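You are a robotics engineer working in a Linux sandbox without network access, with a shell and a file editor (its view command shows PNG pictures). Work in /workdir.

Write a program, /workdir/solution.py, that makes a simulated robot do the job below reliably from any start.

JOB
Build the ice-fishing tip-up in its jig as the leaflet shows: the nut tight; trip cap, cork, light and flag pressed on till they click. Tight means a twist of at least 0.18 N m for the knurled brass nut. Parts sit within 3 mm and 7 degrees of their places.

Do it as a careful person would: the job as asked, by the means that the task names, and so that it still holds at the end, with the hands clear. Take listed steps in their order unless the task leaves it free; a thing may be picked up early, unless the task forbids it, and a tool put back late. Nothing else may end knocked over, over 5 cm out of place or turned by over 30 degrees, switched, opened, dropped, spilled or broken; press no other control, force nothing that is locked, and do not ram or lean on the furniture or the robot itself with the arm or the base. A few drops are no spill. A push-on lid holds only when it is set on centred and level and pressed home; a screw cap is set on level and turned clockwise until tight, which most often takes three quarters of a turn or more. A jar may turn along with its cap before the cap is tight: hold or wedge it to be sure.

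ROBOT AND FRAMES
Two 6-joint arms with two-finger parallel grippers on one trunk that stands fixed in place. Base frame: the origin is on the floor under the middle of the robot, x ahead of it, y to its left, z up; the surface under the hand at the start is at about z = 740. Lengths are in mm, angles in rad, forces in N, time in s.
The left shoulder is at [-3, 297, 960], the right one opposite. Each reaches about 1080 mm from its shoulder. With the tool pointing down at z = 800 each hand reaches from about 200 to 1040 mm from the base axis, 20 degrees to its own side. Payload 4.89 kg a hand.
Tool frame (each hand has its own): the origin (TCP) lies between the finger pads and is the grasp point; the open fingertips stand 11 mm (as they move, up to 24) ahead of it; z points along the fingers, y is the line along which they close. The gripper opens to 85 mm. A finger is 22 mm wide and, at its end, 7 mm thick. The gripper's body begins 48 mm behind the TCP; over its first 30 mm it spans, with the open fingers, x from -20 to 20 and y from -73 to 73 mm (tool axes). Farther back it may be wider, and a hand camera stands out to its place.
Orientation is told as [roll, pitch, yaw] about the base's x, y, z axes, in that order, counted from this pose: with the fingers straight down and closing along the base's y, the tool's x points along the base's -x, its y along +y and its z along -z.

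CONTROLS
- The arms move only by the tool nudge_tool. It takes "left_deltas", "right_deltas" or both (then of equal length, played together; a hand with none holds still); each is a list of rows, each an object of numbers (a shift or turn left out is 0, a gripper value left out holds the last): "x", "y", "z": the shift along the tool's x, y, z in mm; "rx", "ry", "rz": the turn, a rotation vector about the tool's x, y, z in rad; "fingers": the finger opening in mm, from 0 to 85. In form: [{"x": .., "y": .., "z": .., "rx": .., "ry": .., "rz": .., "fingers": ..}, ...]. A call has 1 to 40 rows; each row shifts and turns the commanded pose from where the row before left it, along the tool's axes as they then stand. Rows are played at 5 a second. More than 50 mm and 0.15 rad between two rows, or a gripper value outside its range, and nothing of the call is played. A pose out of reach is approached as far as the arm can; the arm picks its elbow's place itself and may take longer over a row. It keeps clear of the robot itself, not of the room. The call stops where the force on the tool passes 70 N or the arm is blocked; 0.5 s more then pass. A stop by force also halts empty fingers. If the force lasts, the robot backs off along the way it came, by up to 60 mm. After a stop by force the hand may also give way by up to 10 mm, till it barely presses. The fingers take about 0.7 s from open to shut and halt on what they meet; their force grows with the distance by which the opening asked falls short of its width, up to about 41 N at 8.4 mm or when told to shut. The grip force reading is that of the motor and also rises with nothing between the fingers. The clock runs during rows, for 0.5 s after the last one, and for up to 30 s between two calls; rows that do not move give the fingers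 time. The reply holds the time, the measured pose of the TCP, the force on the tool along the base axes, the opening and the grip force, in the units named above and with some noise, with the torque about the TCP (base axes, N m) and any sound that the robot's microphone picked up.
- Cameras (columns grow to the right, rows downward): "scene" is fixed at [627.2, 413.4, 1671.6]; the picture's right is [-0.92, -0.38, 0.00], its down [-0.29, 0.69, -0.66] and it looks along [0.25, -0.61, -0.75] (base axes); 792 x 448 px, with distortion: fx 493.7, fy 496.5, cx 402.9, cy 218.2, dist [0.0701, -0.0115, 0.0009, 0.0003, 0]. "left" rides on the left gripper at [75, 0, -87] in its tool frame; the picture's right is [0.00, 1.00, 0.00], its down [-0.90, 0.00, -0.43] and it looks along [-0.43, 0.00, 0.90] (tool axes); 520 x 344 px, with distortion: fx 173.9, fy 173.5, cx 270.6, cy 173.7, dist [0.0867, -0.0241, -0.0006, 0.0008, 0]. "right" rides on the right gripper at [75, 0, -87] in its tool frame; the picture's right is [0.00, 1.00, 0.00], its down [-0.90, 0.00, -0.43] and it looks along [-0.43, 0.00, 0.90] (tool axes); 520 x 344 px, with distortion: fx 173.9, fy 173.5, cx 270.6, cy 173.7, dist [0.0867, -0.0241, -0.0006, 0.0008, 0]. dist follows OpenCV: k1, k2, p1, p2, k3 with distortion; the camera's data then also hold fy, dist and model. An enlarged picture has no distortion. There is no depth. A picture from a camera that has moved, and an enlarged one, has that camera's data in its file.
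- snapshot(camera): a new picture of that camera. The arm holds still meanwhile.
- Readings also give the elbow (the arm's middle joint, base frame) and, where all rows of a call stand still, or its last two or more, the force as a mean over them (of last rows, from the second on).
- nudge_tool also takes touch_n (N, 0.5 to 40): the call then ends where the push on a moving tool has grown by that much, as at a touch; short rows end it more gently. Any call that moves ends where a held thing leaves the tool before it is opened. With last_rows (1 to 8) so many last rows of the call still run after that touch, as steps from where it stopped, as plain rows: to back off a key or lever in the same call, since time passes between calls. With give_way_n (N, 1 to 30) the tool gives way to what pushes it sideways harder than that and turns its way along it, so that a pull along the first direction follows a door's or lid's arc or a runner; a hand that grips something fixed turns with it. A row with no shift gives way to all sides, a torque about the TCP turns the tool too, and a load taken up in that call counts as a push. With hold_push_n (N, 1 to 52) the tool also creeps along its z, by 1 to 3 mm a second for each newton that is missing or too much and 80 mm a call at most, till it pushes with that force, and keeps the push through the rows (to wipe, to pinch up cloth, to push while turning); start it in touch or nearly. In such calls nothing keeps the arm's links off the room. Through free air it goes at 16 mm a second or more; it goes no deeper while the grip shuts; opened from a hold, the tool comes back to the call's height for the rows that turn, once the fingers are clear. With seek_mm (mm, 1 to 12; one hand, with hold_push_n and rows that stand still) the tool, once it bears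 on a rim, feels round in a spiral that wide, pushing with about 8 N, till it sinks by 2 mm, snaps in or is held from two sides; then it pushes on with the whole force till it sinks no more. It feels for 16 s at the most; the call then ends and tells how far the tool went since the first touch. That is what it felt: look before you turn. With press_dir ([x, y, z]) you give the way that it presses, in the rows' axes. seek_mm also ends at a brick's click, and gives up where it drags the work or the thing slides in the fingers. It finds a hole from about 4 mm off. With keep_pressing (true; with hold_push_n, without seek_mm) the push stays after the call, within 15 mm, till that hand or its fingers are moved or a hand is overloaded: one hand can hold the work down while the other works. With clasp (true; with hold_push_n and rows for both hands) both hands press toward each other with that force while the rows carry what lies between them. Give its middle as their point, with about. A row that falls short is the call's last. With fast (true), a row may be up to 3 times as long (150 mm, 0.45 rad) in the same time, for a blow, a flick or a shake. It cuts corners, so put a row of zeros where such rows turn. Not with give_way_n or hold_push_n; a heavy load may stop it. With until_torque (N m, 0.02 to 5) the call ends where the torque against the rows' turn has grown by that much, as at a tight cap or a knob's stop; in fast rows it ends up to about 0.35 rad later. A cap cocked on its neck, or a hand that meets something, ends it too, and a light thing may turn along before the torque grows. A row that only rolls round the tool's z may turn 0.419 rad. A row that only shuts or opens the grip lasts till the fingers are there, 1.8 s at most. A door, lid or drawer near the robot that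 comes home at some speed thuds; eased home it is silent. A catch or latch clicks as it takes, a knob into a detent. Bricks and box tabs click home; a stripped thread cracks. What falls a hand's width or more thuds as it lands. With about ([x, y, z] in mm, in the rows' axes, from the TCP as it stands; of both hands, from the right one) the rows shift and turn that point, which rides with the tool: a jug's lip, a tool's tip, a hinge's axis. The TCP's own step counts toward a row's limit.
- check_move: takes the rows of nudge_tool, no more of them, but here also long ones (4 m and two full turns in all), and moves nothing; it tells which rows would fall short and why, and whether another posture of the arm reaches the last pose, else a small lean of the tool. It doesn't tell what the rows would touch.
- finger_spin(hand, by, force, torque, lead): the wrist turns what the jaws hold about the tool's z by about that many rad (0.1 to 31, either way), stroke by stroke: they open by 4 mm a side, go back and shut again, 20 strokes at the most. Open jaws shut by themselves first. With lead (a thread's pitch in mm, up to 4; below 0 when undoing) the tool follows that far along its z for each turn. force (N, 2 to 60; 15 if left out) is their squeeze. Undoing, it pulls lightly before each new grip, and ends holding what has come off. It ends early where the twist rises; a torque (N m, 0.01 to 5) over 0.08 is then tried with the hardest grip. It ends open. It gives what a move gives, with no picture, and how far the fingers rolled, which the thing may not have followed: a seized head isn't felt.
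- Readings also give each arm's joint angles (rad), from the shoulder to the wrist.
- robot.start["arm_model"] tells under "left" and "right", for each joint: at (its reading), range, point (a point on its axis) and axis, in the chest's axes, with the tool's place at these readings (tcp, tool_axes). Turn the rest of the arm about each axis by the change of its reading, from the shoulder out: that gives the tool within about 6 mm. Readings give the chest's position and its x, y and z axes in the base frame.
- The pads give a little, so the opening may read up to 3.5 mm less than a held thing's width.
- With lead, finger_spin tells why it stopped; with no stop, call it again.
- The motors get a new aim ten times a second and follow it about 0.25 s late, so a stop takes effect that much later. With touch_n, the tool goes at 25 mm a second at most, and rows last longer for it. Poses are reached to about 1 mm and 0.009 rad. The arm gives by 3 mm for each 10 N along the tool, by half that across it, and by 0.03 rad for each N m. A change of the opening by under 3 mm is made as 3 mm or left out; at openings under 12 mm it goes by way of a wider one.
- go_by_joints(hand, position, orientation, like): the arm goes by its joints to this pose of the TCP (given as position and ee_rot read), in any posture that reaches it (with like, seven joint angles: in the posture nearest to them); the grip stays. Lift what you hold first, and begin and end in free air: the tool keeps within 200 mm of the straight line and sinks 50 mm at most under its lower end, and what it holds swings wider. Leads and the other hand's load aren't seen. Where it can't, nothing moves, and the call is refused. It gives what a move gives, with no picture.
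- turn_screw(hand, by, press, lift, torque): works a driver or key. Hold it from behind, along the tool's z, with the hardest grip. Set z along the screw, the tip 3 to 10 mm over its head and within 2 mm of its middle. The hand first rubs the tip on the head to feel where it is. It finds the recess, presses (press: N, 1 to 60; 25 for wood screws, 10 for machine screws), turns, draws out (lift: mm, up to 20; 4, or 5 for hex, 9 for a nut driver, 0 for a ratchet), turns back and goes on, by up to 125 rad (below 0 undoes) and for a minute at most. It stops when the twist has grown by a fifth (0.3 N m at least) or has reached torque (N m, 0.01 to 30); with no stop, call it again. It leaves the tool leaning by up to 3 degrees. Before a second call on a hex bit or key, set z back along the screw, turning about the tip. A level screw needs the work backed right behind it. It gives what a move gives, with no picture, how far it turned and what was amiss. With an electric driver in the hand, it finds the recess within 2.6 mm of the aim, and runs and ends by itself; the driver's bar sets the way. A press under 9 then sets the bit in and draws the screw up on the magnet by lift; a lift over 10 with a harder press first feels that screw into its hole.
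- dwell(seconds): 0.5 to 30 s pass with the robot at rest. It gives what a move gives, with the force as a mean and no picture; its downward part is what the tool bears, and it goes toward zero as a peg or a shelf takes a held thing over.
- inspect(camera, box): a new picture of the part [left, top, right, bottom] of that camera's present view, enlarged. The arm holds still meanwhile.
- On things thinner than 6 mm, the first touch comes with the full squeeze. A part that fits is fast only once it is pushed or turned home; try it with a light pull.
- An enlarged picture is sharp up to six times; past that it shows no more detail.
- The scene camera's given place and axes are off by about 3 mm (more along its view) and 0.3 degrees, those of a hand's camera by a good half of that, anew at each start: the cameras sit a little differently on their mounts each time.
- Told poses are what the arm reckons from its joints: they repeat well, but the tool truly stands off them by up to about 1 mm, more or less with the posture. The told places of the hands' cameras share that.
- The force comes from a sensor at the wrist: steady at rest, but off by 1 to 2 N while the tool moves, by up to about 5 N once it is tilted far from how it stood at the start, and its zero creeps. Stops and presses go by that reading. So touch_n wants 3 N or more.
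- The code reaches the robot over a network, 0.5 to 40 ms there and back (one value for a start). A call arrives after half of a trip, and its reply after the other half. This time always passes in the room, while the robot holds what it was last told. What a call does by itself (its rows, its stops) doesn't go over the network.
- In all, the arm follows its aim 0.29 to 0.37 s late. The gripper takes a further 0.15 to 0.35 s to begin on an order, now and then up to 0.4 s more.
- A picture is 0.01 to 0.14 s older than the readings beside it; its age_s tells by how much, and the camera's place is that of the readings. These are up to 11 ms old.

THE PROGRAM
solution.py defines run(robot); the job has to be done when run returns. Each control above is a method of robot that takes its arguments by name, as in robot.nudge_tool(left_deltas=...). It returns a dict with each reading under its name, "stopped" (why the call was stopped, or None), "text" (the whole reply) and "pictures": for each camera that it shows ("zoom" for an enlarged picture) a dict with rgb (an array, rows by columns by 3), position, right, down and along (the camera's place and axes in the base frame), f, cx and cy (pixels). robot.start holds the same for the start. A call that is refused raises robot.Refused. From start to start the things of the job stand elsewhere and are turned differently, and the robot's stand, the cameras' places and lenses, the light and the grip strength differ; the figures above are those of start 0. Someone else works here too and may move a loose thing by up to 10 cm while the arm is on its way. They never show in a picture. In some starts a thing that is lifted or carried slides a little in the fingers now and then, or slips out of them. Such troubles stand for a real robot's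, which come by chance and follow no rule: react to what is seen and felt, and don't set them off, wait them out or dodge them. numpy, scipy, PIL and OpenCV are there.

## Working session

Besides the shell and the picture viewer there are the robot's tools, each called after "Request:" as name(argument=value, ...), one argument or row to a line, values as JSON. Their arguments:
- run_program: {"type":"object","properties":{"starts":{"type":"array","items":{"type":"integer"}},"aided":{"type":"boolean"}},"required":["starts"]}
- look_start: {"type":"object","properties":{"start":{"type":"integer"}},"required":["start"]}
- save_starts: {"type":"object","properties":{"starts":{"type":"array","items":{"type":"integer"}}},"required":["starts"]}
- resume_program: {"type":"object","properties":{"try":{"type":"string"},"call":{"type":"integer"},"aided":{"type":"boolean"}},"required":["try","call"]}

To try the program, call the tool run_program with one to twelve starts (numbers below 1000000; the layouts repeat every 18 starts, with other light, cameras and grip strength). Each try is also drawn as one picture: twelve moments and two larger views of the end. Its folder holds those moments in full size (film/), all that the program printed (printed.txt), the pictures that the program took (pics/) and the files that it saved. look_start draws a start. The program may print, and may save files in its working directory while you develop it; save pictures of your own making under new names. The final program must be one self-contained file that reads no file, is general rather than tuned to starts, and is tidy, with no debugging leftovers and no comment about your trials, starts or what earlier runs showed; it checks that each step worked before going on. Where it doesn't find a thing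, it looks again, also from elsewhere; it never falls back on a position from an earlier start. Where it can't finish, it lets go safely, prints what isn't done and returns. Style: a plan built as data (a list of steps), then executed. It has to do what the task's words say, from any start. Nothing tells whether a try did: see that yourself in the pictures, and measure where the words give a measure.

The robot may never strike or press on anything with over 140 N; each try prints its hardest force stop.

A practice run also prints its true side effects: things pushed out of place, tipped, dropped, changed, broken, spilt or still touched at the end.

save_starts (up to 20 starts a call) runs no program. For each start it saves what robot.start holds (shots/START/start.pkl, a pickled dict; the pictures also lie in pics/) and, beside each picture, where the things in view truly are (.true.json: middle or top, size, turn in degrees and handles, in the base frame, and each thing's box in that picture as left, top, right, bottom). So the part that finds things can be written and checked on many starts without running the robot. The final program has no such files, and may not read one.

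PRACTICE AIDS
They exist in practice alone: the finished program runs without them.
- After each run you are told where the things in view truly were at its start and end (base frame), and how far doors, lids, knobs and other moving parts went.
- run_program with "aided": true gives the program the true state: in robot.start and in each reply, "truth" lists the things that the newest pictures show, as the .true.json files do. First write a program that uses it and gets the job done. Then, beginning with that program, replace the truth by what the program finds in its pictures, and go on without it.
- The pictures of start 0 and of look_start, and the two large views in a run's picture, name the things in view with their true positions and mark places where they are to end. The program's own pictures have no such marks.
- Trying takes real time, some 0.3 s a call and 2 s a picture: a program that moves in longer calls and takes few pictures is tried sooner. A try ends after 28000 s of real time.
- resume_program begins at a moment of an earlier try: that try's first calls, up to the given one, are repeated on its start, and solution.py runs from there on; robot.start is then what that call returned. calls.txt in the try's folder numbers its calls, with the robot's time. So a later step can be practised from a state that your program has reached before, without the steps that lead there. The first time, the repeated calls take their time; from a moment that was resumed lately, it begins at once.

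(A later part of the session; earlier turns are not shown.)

Request:
run_program(
  starts=[0],
  aided=true,
)

```text
start 0: the program ran to its end; ended at 0 s after 7 calls; force stops 0; side effects: none; picture: runs/002_start0/film.png
truly, at the start (base frame, mm): spool shaft middle [910.0, -460.0, 824.0], turned -90.0 degrees; line spool middle [983.0, -267.0, 758.0], turned -64.0 degrees; red drag washer middle [870.0, 10.0, 756.0], turned -90.0 degrees; black guide tube middle [778.0, -403.0, 758.0], turned -75.0 degrees; pale cross stick middle [664.0, -103.0, 750.0], turned 100.0 degrees; orange flag stick middle [798.0, -26.0, 750.0], turned 76.0 degrees; steel top washer middle [870.0, 65.0, 756.0], turned -90.0 degrees; knurled brass nut middle [976.0, -386.0, 747.0], turned -80.0 degrees; black trip cap middle [956.0, -677.0, 749.0], turned 109.0 degrees; red signal flag middle [886.0, -724.0, 746.0], turned -23.0 degrees; green strike light middle [672.0, -324.0, 749.0], turned -155.0 degrees; hook cork middle [755.0, -338.0, 749.0], turned 11.0 degrees
truly, at the end (base frame, mm): spool shaft middle [910.0, -460.0, 824.0], turned -90.0 degrees; line spool middle [983.0, -267.0, 758.0], turned -64.0 degrees; red drag washer middle [870.0, 10.0, 756.0], turned -90.0 degrees; black guide tube middle [778.0, -403.0, 758.0], turned -75.0 degrees; pale cross stick middle [664.0, -103.0, 750.0], turned 100.0 degrees; orange flag stick middle [798.0, -26.0, 750.0], turned 76.0 degrees; steel top washer middle [870.0, 65.0, 756.0], turned -90.0 degrees; knurled brass nut middle [976.0, -386.0, 747.0], turned -80.0 degrees; black trip cap middle [956.0, -677.0, 749.0], turned 109.0 degrees; red signal flag middle [886.0, -724.0, 746.0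], turned -23.0 degrees; green strike light middle [672.0, -324.0, 749.0], turned -155.0 degrees; hook cork middle [755.0, -338.0, 749.0], turned 11.0 degrees
2.82 times; it has an f, cx and cy of its own
{'position': array([ 627.2,  413.4, 1671.6]), 'right': array([-0.9248, -0.3805,  0.    ]), 'down': array([-0.2856,  0.694 , -0.6609]), 'along': array([ 0.2515, -0.6112, -0.7504]), 'f': 1390.3, 'cx': 207.8, 'cy': 302.2, 'age_s': 0.083, 'rgb': (447, 792, 3)}
```

```bash
cd /workdir; ls -R runs/002_start0; cat runs/002_start0/printed.txt; cat runs/002_start0/calls.txt; grep -h -o '{"name": "tip-up leaflet[^}]*}' shots/*/pics/*.true.json; python3 -c "
from PIL import Image
import glob
fs=sorted(glob.glob('runs/002_start0/pics/*zoom*.png'))
print(fs,[Image.open(f).size for f in fs])
W=Image.new('RGB',(792*2,448*2))
for i,f in enumerate(fs[:4]): W.paste(Image.open(f),((i%2)*792,(i//2)*448))
W.save('pics/a.png')
W=Image.new('RGB',(792*2,448*2))
for i,f in enumerate(fs[4:]): W.paste(Image.open(f),((i%2)*792,(i//2)*448))
W.save('pics/b.png')
"
```

```text
runs/002_start0:
calls.txt
film
film.png
pics
printed.txt
solution.py

runs/002_start0/film:
00_0s.png
01_0s.png
02_0s.png
03_0s.png
04_0s.png
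05_0s.png
06_0s.png
07_0s.png
08_0s.png
09_0s.png
10_0s.png
11_0s.png

runs/002_start0/pics:
000_left.json
000_left.png
000_right.json
000_right.png
000_scene.json
000_scene.png
001_zoom.json
001_zoom.png
002_zoom.json
002_zoom.png
003_zoom.json
003_zoom.png
004_zoom.json
004_zoom.png
005_zoom.json
005_zoom.png
006_zoom.json
006_zoom.png
007_zoom.json
007_zoom.png
2.82 times; it has an f, cx and cy of its own
{'position': array([ 627.2,  413.4, 1671.6]), 'right': array([-0.9248, -0.3805,  0.    ]), 'down': array([-0.2856,  0.694 , -0.6609]), 'along': array([ 0.2515, -0.6112, -0.7504]), 'f': 1390.3, 'cx': 207.8, 'cy': 302.2, 'age_s': 0.083, 'rgb': (447, 792, 3)}
1 0.0 s inspect
2 0.1 s inspect
3 0.1 s inspect
4 0.2 s inspect
5 0.2 s inspect
6 0.2 s inspect
7 0.3 s inspect
{"name": "tip-up leaflet", "centre": [756.0, 157.0, 873.0], "size": [420.0, 193.0, 265.0], "yaw": -47.0, "tilt": 0, "foot_top_z": [740.0, 1005.0], "box": [243, 146, 464, 312]}
{"name": "tip-up leaflet", "centre": [756.0, 157.0, 873.0], "size": [420.0, 193.0, 265.0], "yaw": -47.0, "tilt": 0, "foot_top_z": [740.0, 1005.0], "box": [411, 134, 558, 344]}
{"name": "tip-up leaflet", "centre": [756.0, 157.0, 873.0], "size": [420.0, 193.0, 265.0], "yaw": -47.0, "tilt": 0, "foot_top_z": [740.0, 1005.0], "box": [109, 96, 341, 330]}
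['runs/002_start0/pics/001_zoom.png', 'runs/002_start0/pics/002_zoom.png', 'runs/002_start0/pics/003_zoom.png', 'runs/002_start0/pics/004_zoom.png', 'runs/002_start0/pics/005_zoom.png', 'runs/002_start0/pics/006_zoom.png', 'runs/002_start0/pics/007_zoom.png'] [(792, 447), (792, 447), (792, 447), (792, 447), (792, 447), (792, 447), (792, 447)]
```

View /workdir/pics/a.png

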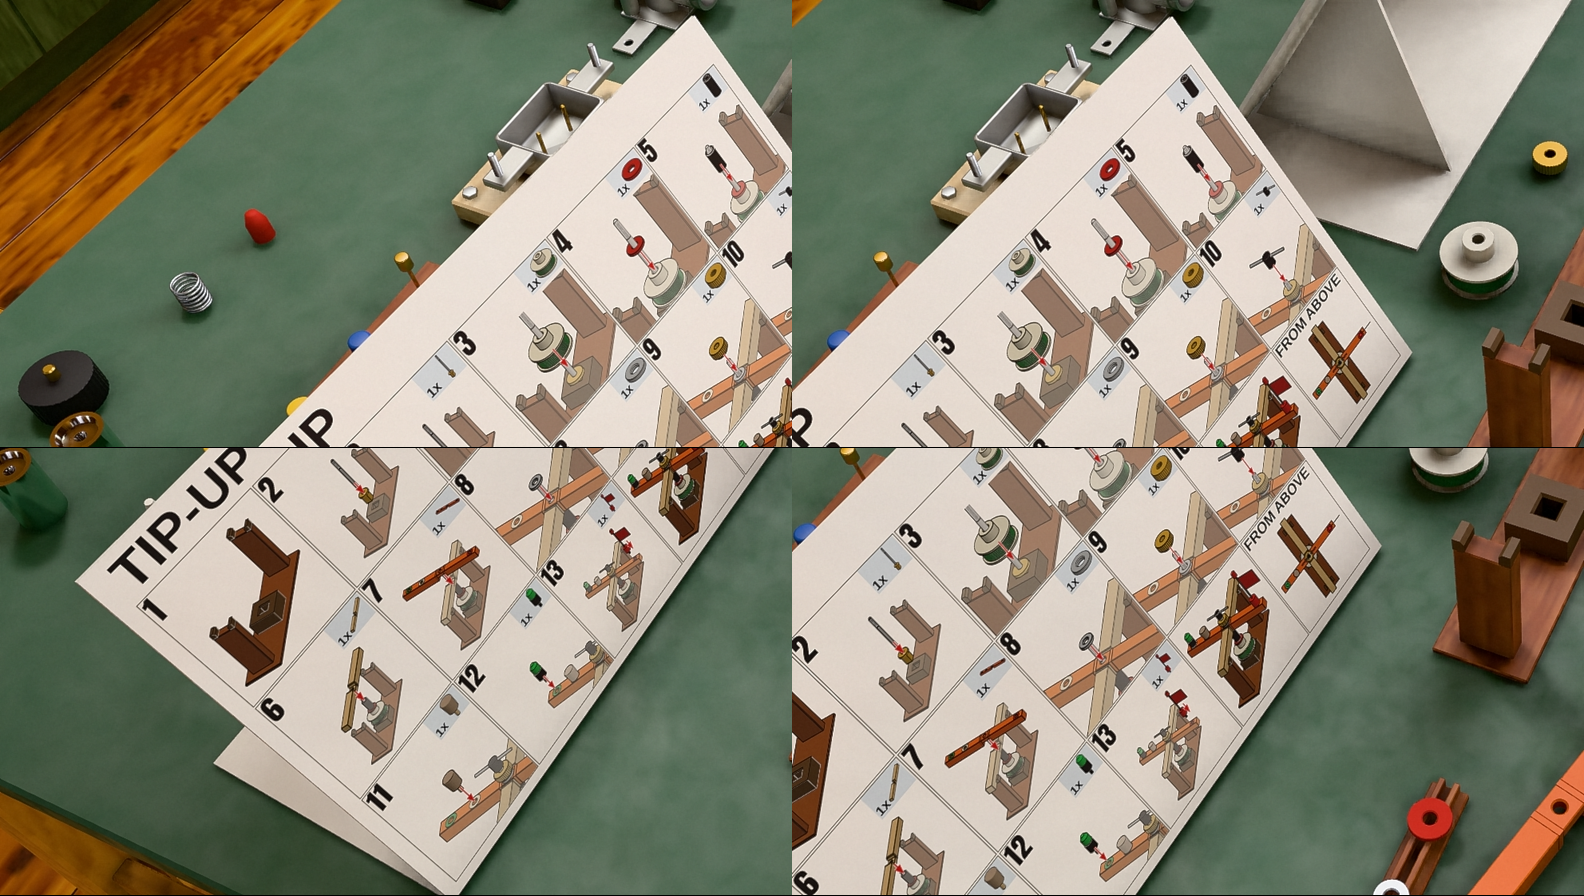

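View /workdir/runs/002_start0/film.png

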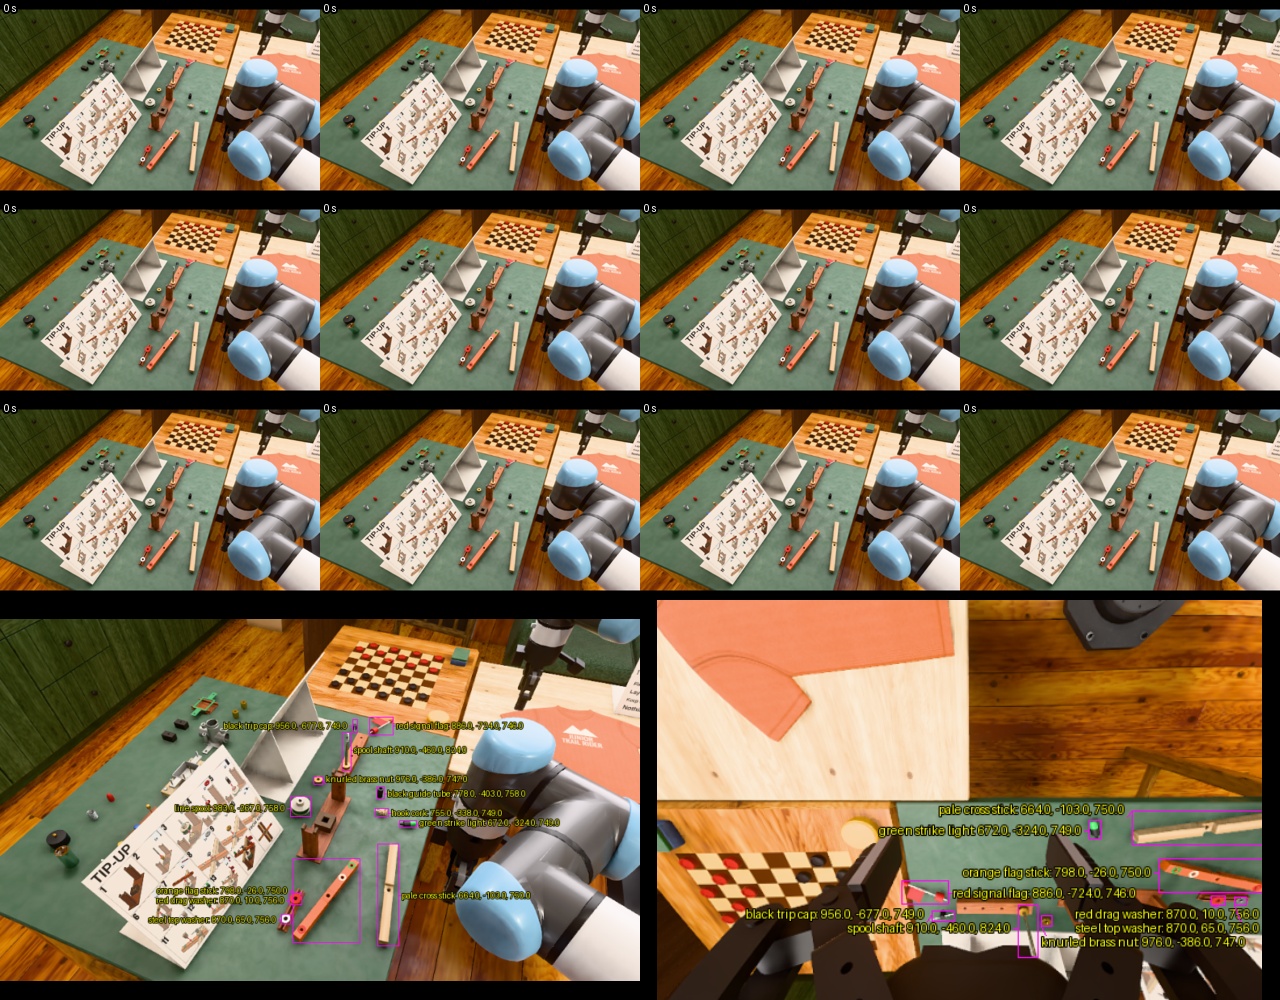

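```bash
cd /workdir; cat > solution.py <<'E'
def run(robot):
    for y in range(70,360,70):
        for x in range(40,350,120):
            robot.inspect(camera="scene", box=[x,y,x+132,y+75])
    for x,y in [(350,215),(400,150),(420,100),(500,95),(440,170),(480,200),(280,300),(380,260),(400,320)]:
        robot.inspect(camera="scene", box=[x,y,x+132,y+75])
E
```

```text
(no output)
```

Request:
run_program(
  starts=[16],
  aided=true,
)

```text
start 16: the program ran to its end; ended at 0 s after 24 calls; force stops 0; side effects: none; picture: runs/003_start16/film.png
truly, at the start (base frame, mm): spool shaft middle [910.0, -510.0, 824.0], turned -90.0 degrees; line spool middle [836.0, -740.0, 758.0], turned -91.0 degrees; red drag washer middle [870.0, -40.0, 756.0], turned -90.0 degrees; black guide tube middle [811.0, -507.0, 758.0], turned -57.0 degrees; pale cross stick middle [683.0, -171.0, 750.0], turned 108.0 degrees; orange flag stick middle [800.0, -250.0, 750.0], turned 104.0 degrees; steel top washer middle [870.0, 17.0, 756.0], turned -86.0 degrees; knurled brass nut middle [673.0, -359.0, 747.0], turned -95.0 degrees; black trip cap middle [670.0, -506.0, 749.0], turned 76.0 degrees; red signal flag middle [823.0, -400.0, 748.0], turned 78.0 degrees; green strike light middle [807.0, -449.0, 749.0], turned -7.0 degrees; hook cork middle [852.0, -574.0, 749.0], turned -66.0 degrees
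truly, at the end (base frame, mm): spool shaft middle [910.0, -510.0, 824.0], turned -90.0 degrees; line spool middle [836.0, -740.0, 758.0], turned -91.0 degrees; red drag washer middle [870.0, -40.0, 756.0], turned -90.0 degrees; black guide tube middle [811.0, -507.0, 758.0], turned -57.0 degrees; pale cross stick middle [683.0, -171.0, 750.0], turned 108.0 degrees; orange flag stick middle [800.0, -250.0, 750.0], turned 104.0 degrees; steel top washer middle [870.0, 17.0, 756.0], turned -86.0 degrees; knurled brass nut middle [673.0, -359.0, 747.0], turned -95.0 degrees; black trip cap middle [670.0, -506.0, 749.0], turned 76.0 degrees; red signal flag middle [823.0, -400.0, 748.0], turned 78.0 degrees; green strike light middle [807.0, -449.0, 749.0], turned -7.0 degrees; hook cork middle [852.0, -574.0, 749.0], turned -66.0 degrees
```

```bash
cd /workdir; mkdir -p tools; cat > tools/leaf.py <<'E'
import json,glob,numpy as np,cv2
from PIL import Image
fs=sorted(glob.glob('runs/003_start16/pics/*zoom.png'))
F=579.4*6
W=np.zeros((2600,2800,3),np.uint8)
for f in fs[:15]:
    j=json.load(open(f[:-3]+'json')); im=np.array(Image.open(f).convert('RGB'))
    s=F/j['f']
    M=np.array([[s,0,2300-s*j['cx']],[0,s,1100-s*j['cy']]])
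    w=cv2.warpAffine(im,M,(2800,2600)); m=cv2.warpAffine(np.ones(im.shape[:2],np.uint8),M,(2800,2600),flags=cv2.INTER_NEAREST)
    m=cv2.erode(m,np.ones((5,5)))>0
    W[m]=w[m]
Image.fromarray(W).save('pics/leaf_full.png')
Image.fromarray(W).resize((1400,1300)).save('pics/a.png')
W=Image.new('RGB',(792*2,448*3))
for i,f in enumerate(fs[15:21]): W.paste(Image.open(f),((i%2)*792,(i//2)*448))
W.save('pics/b.png')
W=Image.new('RGB',(792*2,448*2))
for i,f in enumerate(fs[21:]): W.paste(Image.open(f),((i%2)*792,(i//2)*448))
W.save('pics/c.png')
E
python3 tools/leaf.py
```

```text
(no output)
```

View /workdir/pics/a.png

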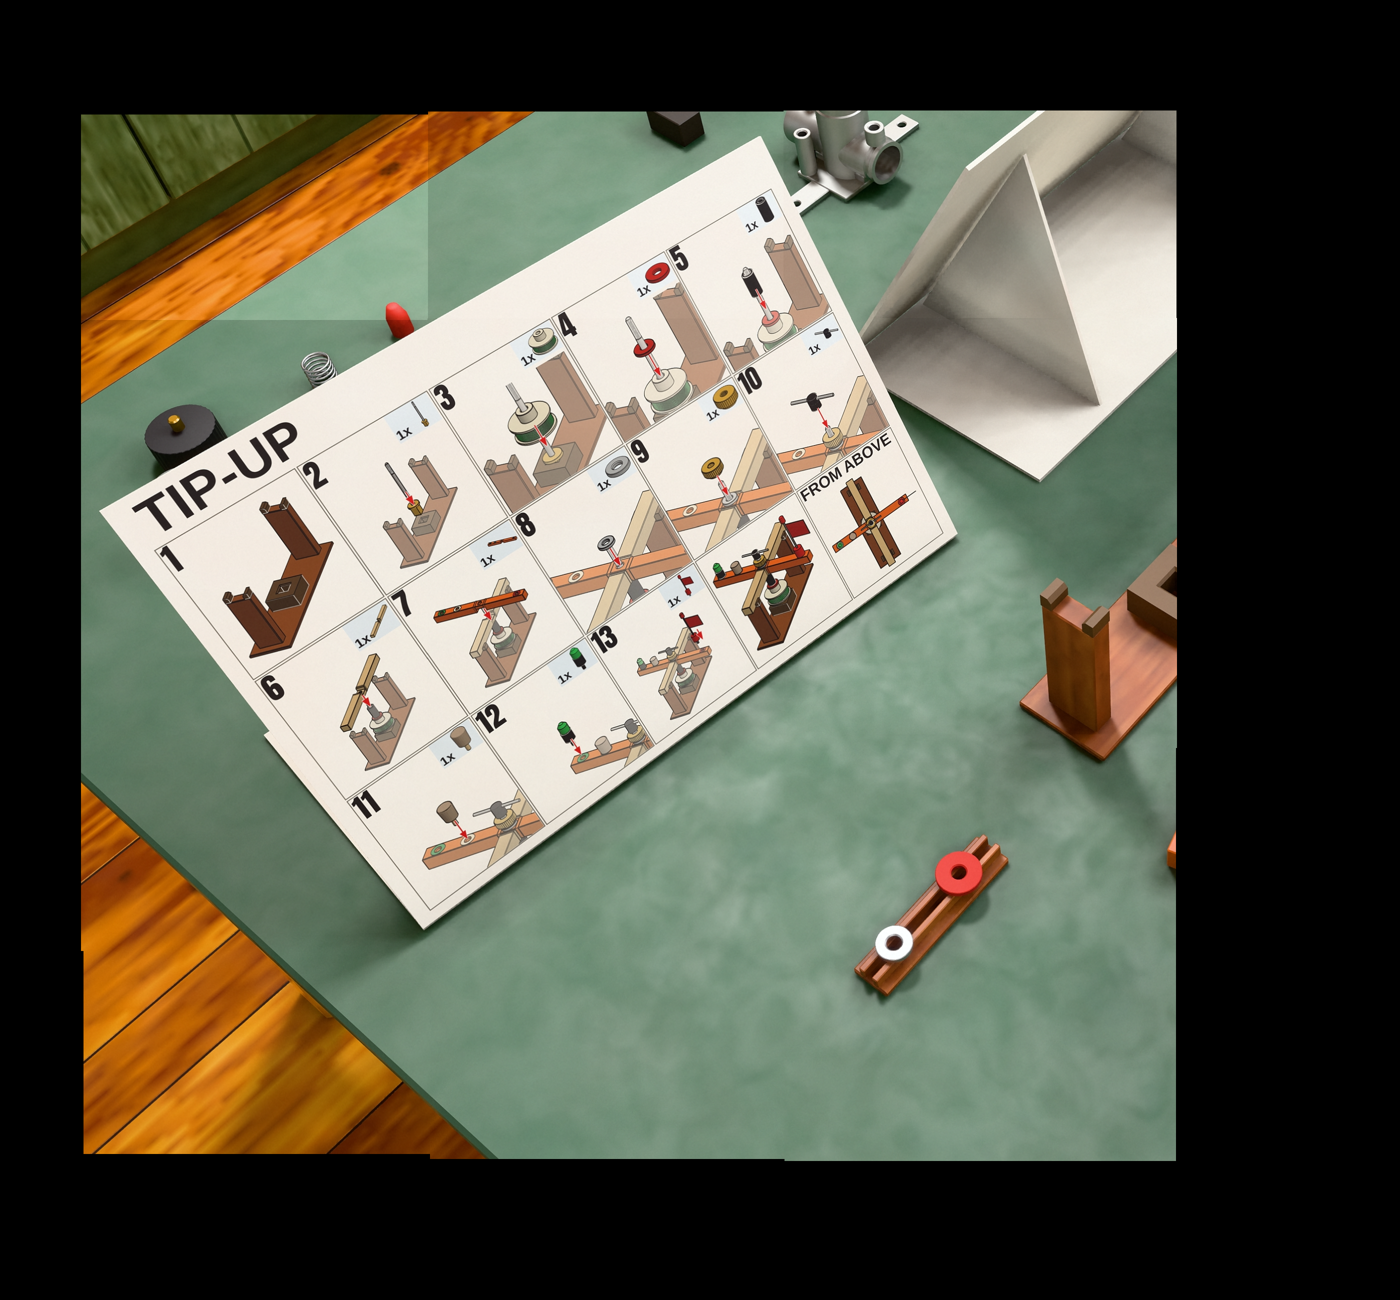

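View /workdir/pics/b.png

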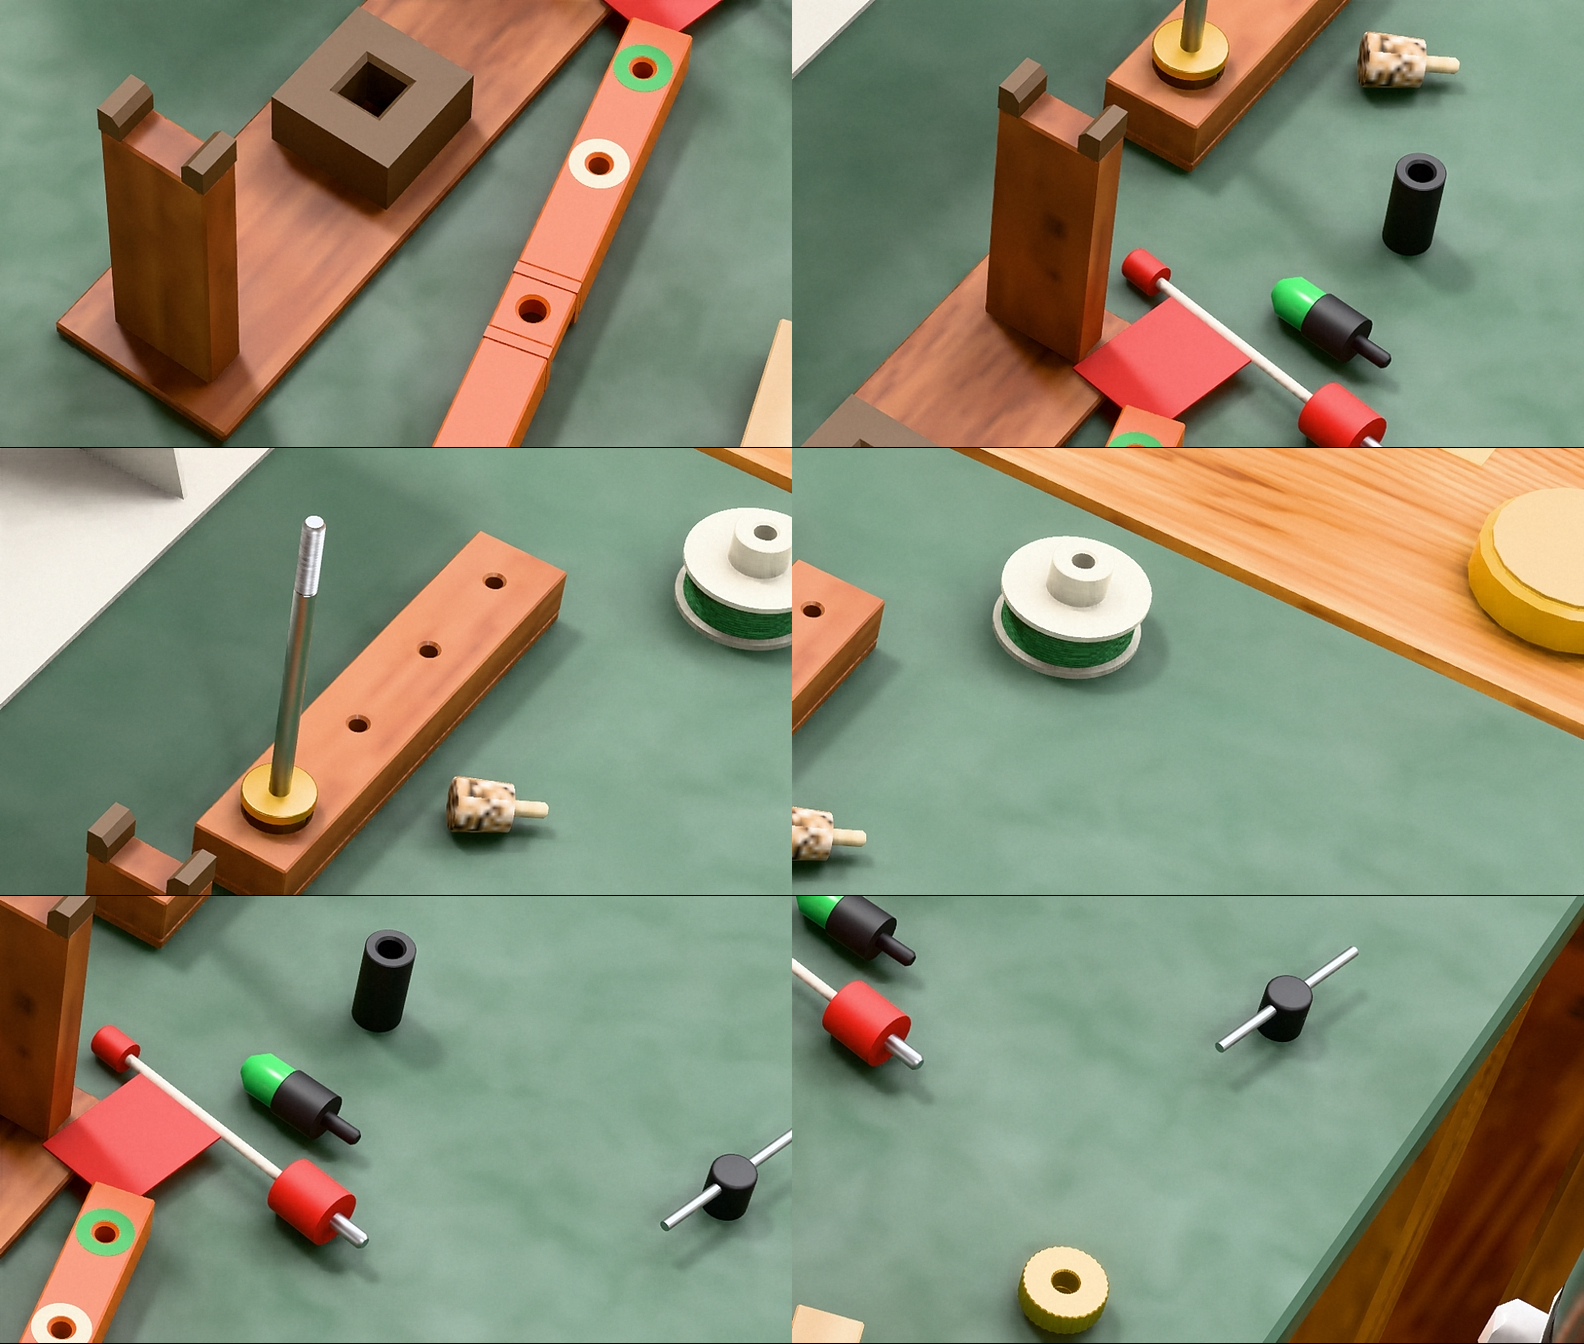

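```bash
cd /workdir; python3 -c "
import cv2,numpy as np
W=cv2.imread('pics/leaf_full.png')
src=np.float32([[100,511],[760,136],[958,535],[424,930]])*2
dst=np.float32([[0,0],[2940,0],[2940,2080],[0,2080]])
R=cv2.warpPerspective(W,cv2.getPerspectiveTransform(src,dst),(2940,2080),flags=cv2.INTER_CUBIC)
cv2.imwrite('pics/leaf.png',R)
cv2.imwrite('pics/a.png',cv2.resize(R,None,fx=.6,fy=.6,interpolation=cv2.INTER_AREA))
cv2.imwrite('pics/b.png',R[820:,1200:])
"
```

```text
(no output)
```

View /workdir/pics/a.png

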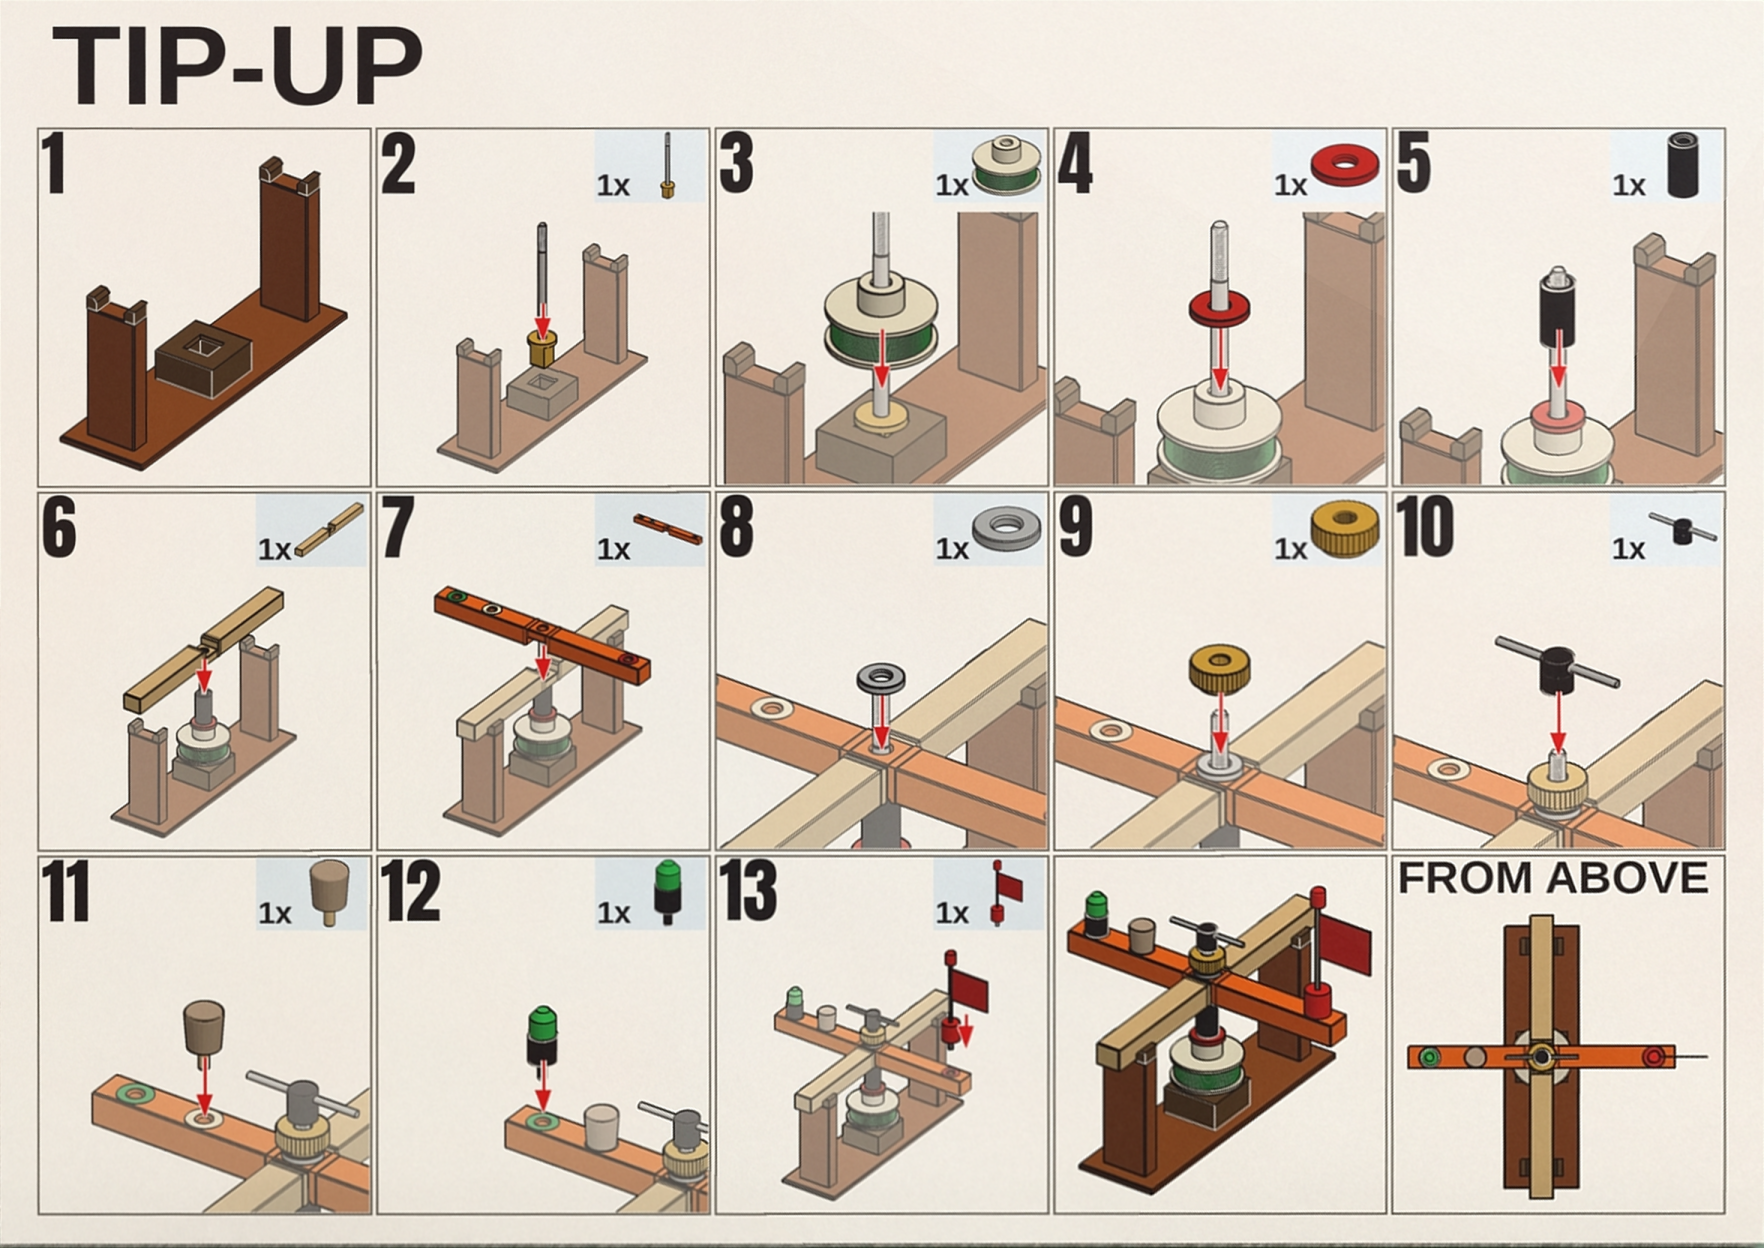

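View /workdir/pics/b.png

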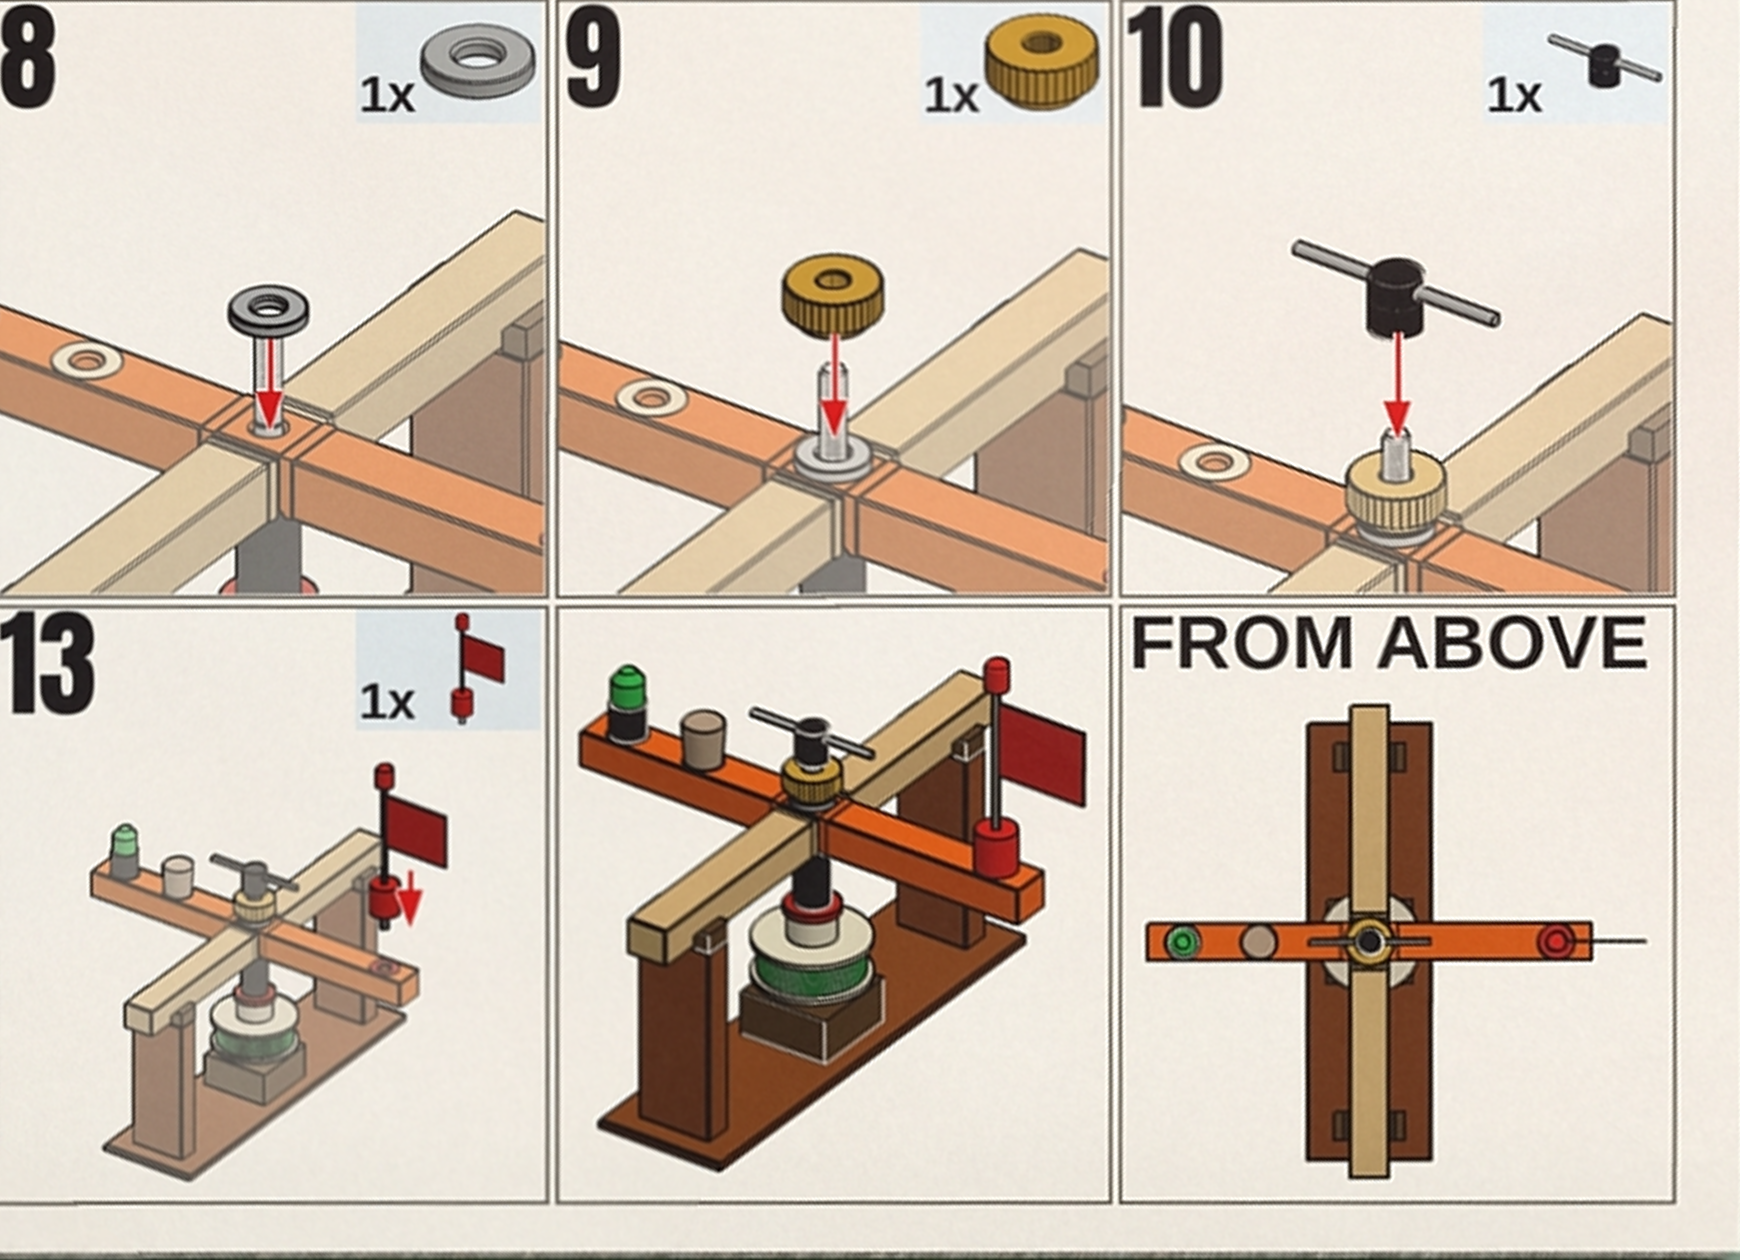

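View /workdir/pics/c.png

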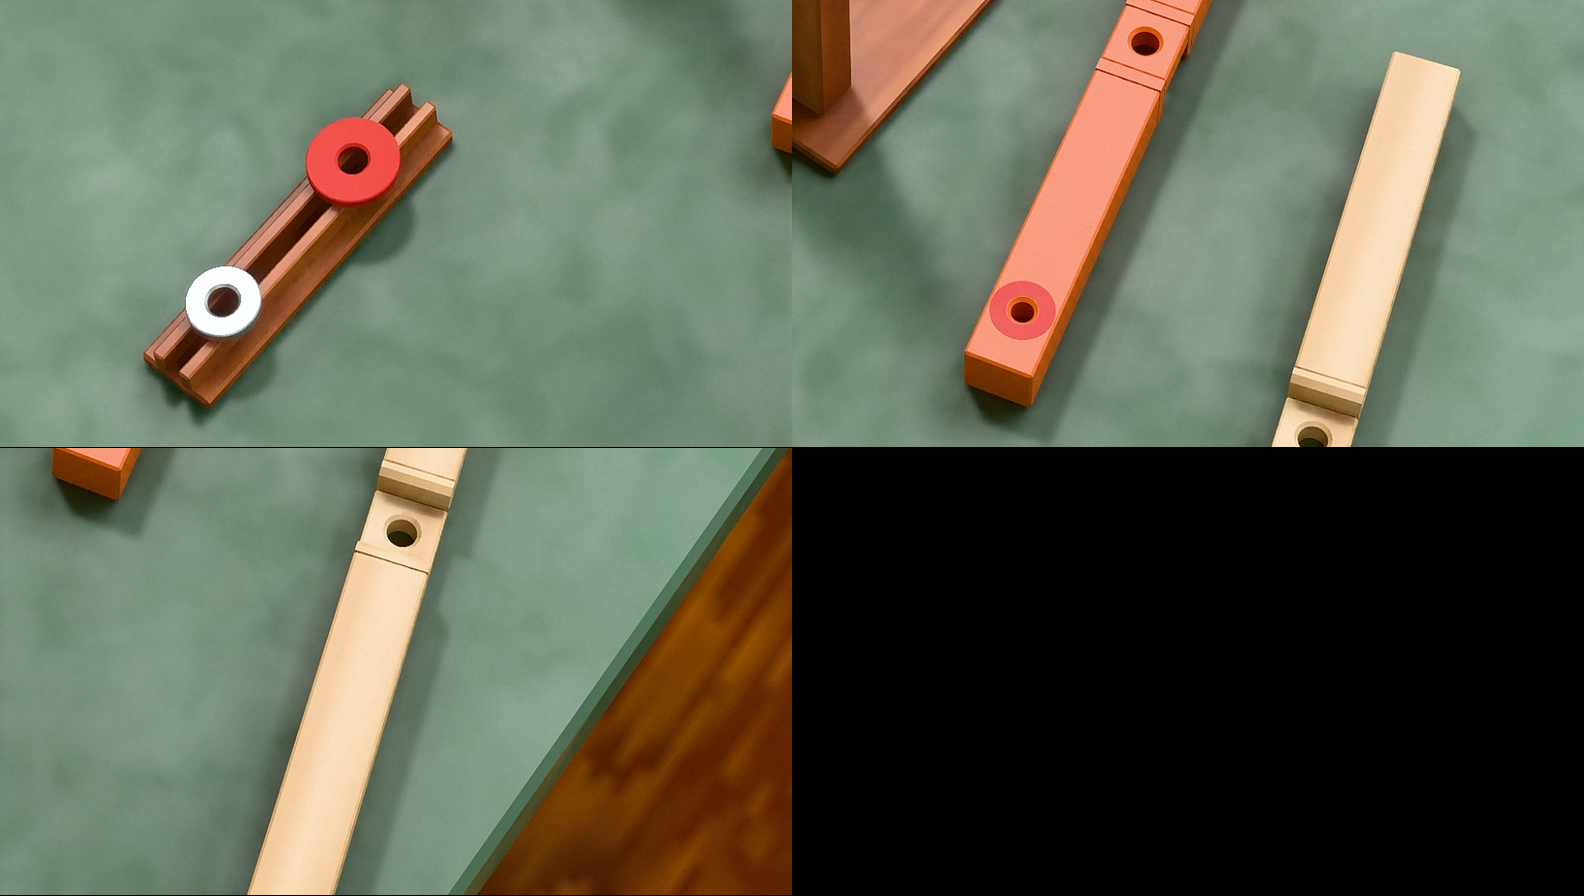

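```bash
cd /workdir; python3 -c "
import pickle,numpy as np
from scipy.spatial.transform import Rotation as Ro
for s in range(0,18,2):
    d=pickle.load(open(f'shots/{s}/start.pkl','rb'))
    m=d['arm_model']['right']; R=np.array(m['tool_axes']).T; p=d['pictures']['right']
    print(s,np.round(R.T@(p['position']-d['right_position']),1),np.round(R.T@p['right'],4),np.round(R.T@p['along'],4),p['cx'],p['cy'],p['fy'],p['dist'])
"
mkdir -p exp; cat > exp/base.py <<'E'
import numpy as np, time, pickle
from scipy.spatial.transform import Rotation as Ro
np.set_printoptions(precision=2,suppress=True,linewidth=160)
DOWN=np.diag([-1.,1,-1])
def Rz(a): return Ro.from_euler('z',a,degrees=True).as_matrix()
def Ry(a): return Ro.from_euler('y',a,degrees=True).as_matrix()
def Rx(a): return Ro.from_euler('x',a,degrees=True).as_matrix()
def ori(yaw=0,tilt=0,roll=0): return Rz(yaw)@Ry(-tilt)@Rx(roll)@DOWN
class H:
    def __init__(s,robot): s.robot=robot; s.r=robot.start; s.n=0
    def pose(s,h='right'):
        return np.array(s.r[h+'_position']),Ro.from_euler('xyz',s.r[h+'_ee_rot']).as_matrix()@DOWN
    def call(s,name,**k):
        t=time.time(); r=getattr(s.robot,name)(**k); s.n+=1
        if 'right_position' in r: s.r=r
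        s.dt=time.time()-t
        return r
    def go(s,p=None,R=None,h='right',step=45,fingers=None,rest=0,**k):
        p0,R0=s.pose(h)
        p=p0 if p is None else np.array(p,float); R=R0 if R is None else R
        rv=Ro.from_matrix(R0.T@R).as_rotvec()
        n=max(1,int(np.ceil(max(np.linalg.norm(p-p0)/step,np.linalg.norm(rv)/0.14))))
        rows=[];Rc=R0
        for i in range(n):
            d=Rc.T@(p-p0)/n
            rows.append(dict(zip(['x','y','z','rx','ry','rz'],map(float,[*d,*(rv/n)]))))
            Rc=Rc@Ro.from_rotvec(rv/n).as_matrix()
        if fingers is not None: rows[0]['fingers']=fingers
        rows+=[{}]*rest
        for i in range(0,len(rows),40):
            r=s.call('nudge_tool',**{h+'_deltas':rows[i:i+40]},**k)
            if r['stopped']: break
        return r
    def grip(s,w,h='right'): return s.call('nudge_tool',**{h+'_deltas':[{'fingers':w}]})
    def show(s,tag,h='right'):
        r=s.r
        extra=[l for l in r['text'].split('\n') if not l.startswith(('left_','right_','clock','chest'))]
        print(f"{s.n} {tag}: t={r['clock']} p={r[h+'_position']} rot={r[h+'_ee_rot']} F={r[h+'_force']} T={r[h+'_wrist_torque']} w={r[h+'_width']} g={r[h+'_grip_force']} stop={r['stopped']} {extra}")
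    def zoom(s,cam,P,half,name=None):
        c=s.robot.start['pictures'][cam] if cam=='scene' else None
        if c is None:
            p,R=s.pose(cam); c=dict(position=p+R@[75,0,-87],right=R@[0,1,0],down=R@[-.9023,0,-.4311],along=R@[-.4311,0,.9023],f=173.9,cx=270.6,cy=173.7)
            W,Hh=520,344
        else: W,Hh=792,448
        d=np.array(P,float)-c['position']; z=d@c['along']; x,y=d@c['right']/z,d@c['down']/z
        r2=x*x+y*y; k=1+.08*r2-.02*r2*r2
        u,v=c['f']*x*k+c['cx'],c['f']*y*k+c['cy']; hh=max(c['f']*half/z,Hh/12); hw=hh*W/Hh
        u=np.clip(u,hw,W-hw); v=np.clip(v,hh,Hh-hh)
        r=s.call('inspect',camera=cam,box=[int(u-hw),int(v-hh),int(u+hw),int(v+hh)])
        return r
E
cat exp/base.py > solution.py; cat >> solution.py <<'E'
def run(robot):
    h=H(robot)
    p,R=h.pose('left')
    r=h.go([420,400,1150],ori(),h='left'); h.show('park','left'); print(h.dt,r.keys(),list(r['pictures'])); print(r['text'])
    r=h.go([700,-500,1000],ori()); h.show('go'); print(h.dt)
    r=h.go(rest=3); h.show('stay')
    r=h.go([700,-500,790],ori()); h.show('go')
    for w in [85,60,40,28,20,8,0]:
        h.grip(w); h.show('grip')
        h.go([700,-500,745],ori(),step=2,touch_n=4); h.show('touch'); 
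        h.call('dwell',seconds=0.5); h.show('dwell')
        h.go([700,-500,775],ori()); h.show('up')
    h.grip(40)
    h.go([750,-200,1000],ori(90)); h.show('go')
    h.go([500,200,950],ori(-50,75),h='left'); h.show('left','left')
    h.zoom('left',[750,-200,1100],200)
    h.go([750,-200,1000],ori(30)); h.zoom('left',[750,-200,1100],200)
    h.go([750,-200,1000],ori(-60)); h.zoom('left',[750,-200,1100],200)
    r=h.zoom('left',[750,-200,1050],100); print(r['text'],r.keys(),h.dt)
    r=h.call('snapshot',camera='right'); print(r['text'],r.keys(),h.dt)
E
```

```text
0 [ 75.2  -0.3 -87.4] [-9.e-04  1.e+00 -6.e-04] [-4.306e-01  1.000e-04  9.026e-01] 270.6 173.7 173.5 [ 0.0867 -0.0241 -0.0006  0.0008  0.    ]
2 [ 74.8  -0.8 -87.2] [5.e-04 1.e+00 1.e-04] [-4.302e-01  1.000e-04  9.026e-01] 270.6 173.7 173.5 [ 0.0867 -0.0241 -0.0006  0.0008  0.    ]
4 [ 75.8  -0.3 -87. ] [-7.e-04  1.e+00  7.e-04] [-4.292e-01 -9.000e-04  9.032e-01] 270.6 173.7 173.5 [ 0.0867 -0.0241 -0.0006  0.0008  0.    ]
6 [ 74.5   0.1 -87.2] [-1.1e-03  1.0e+00  8.0e-04] [-0.4289 -0.0012  0.9033] 270.6 173.7 173.5 [ 0.0867 -0.0241 -0.0006  0.0008  0.    ]
8 [ 75.5   0.3 -86.9] [-4.e-04  1.e+00 -1.e-04] [-0.43    0.      0.9028] 270.6 173.7 173.5 [ 0.0867 -0.0241 -0.0006  0.0008  0.    ]
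10 [ 75.4   0.8 -87. ] [ 3.e-04  1.e+00 -9.e-04] [-4.306e-01  9.000e-04  9.025e-01] 270.6 173.7 173.5 [ 0.0867 -0.0241 -0.0006  0.0008  0.    ]
12 [ 74.6   0.4 -87.1] [-0.001   1.     -0.0012] [-4.296e-01  5.000e-04  9.030e-01] 270.6 173.7 173.5 [ 0.0867 -0.0241 -0.0006  0.0008  0.    ]
14 [ 74.8  -0.8 -87.2] [ 1.1e-03  1.0e+00 -3.0e-04] [-4.313e-01  8.000e-04  9.022e-01] 270.6 173.7 173.5 [ 0.0867 -0.0241 -0.0006  0.0008  0.    ]
16 [ 75.7  -0.1 -87.2] [0.e+00 1.e+00 1.e-04] [-4.307e-01 -1.000e-04  9.024e-01] 270.6 173.7 173.5 [ 0.0867 -0.0241 -0.0006  0.0008  0.    ]
```

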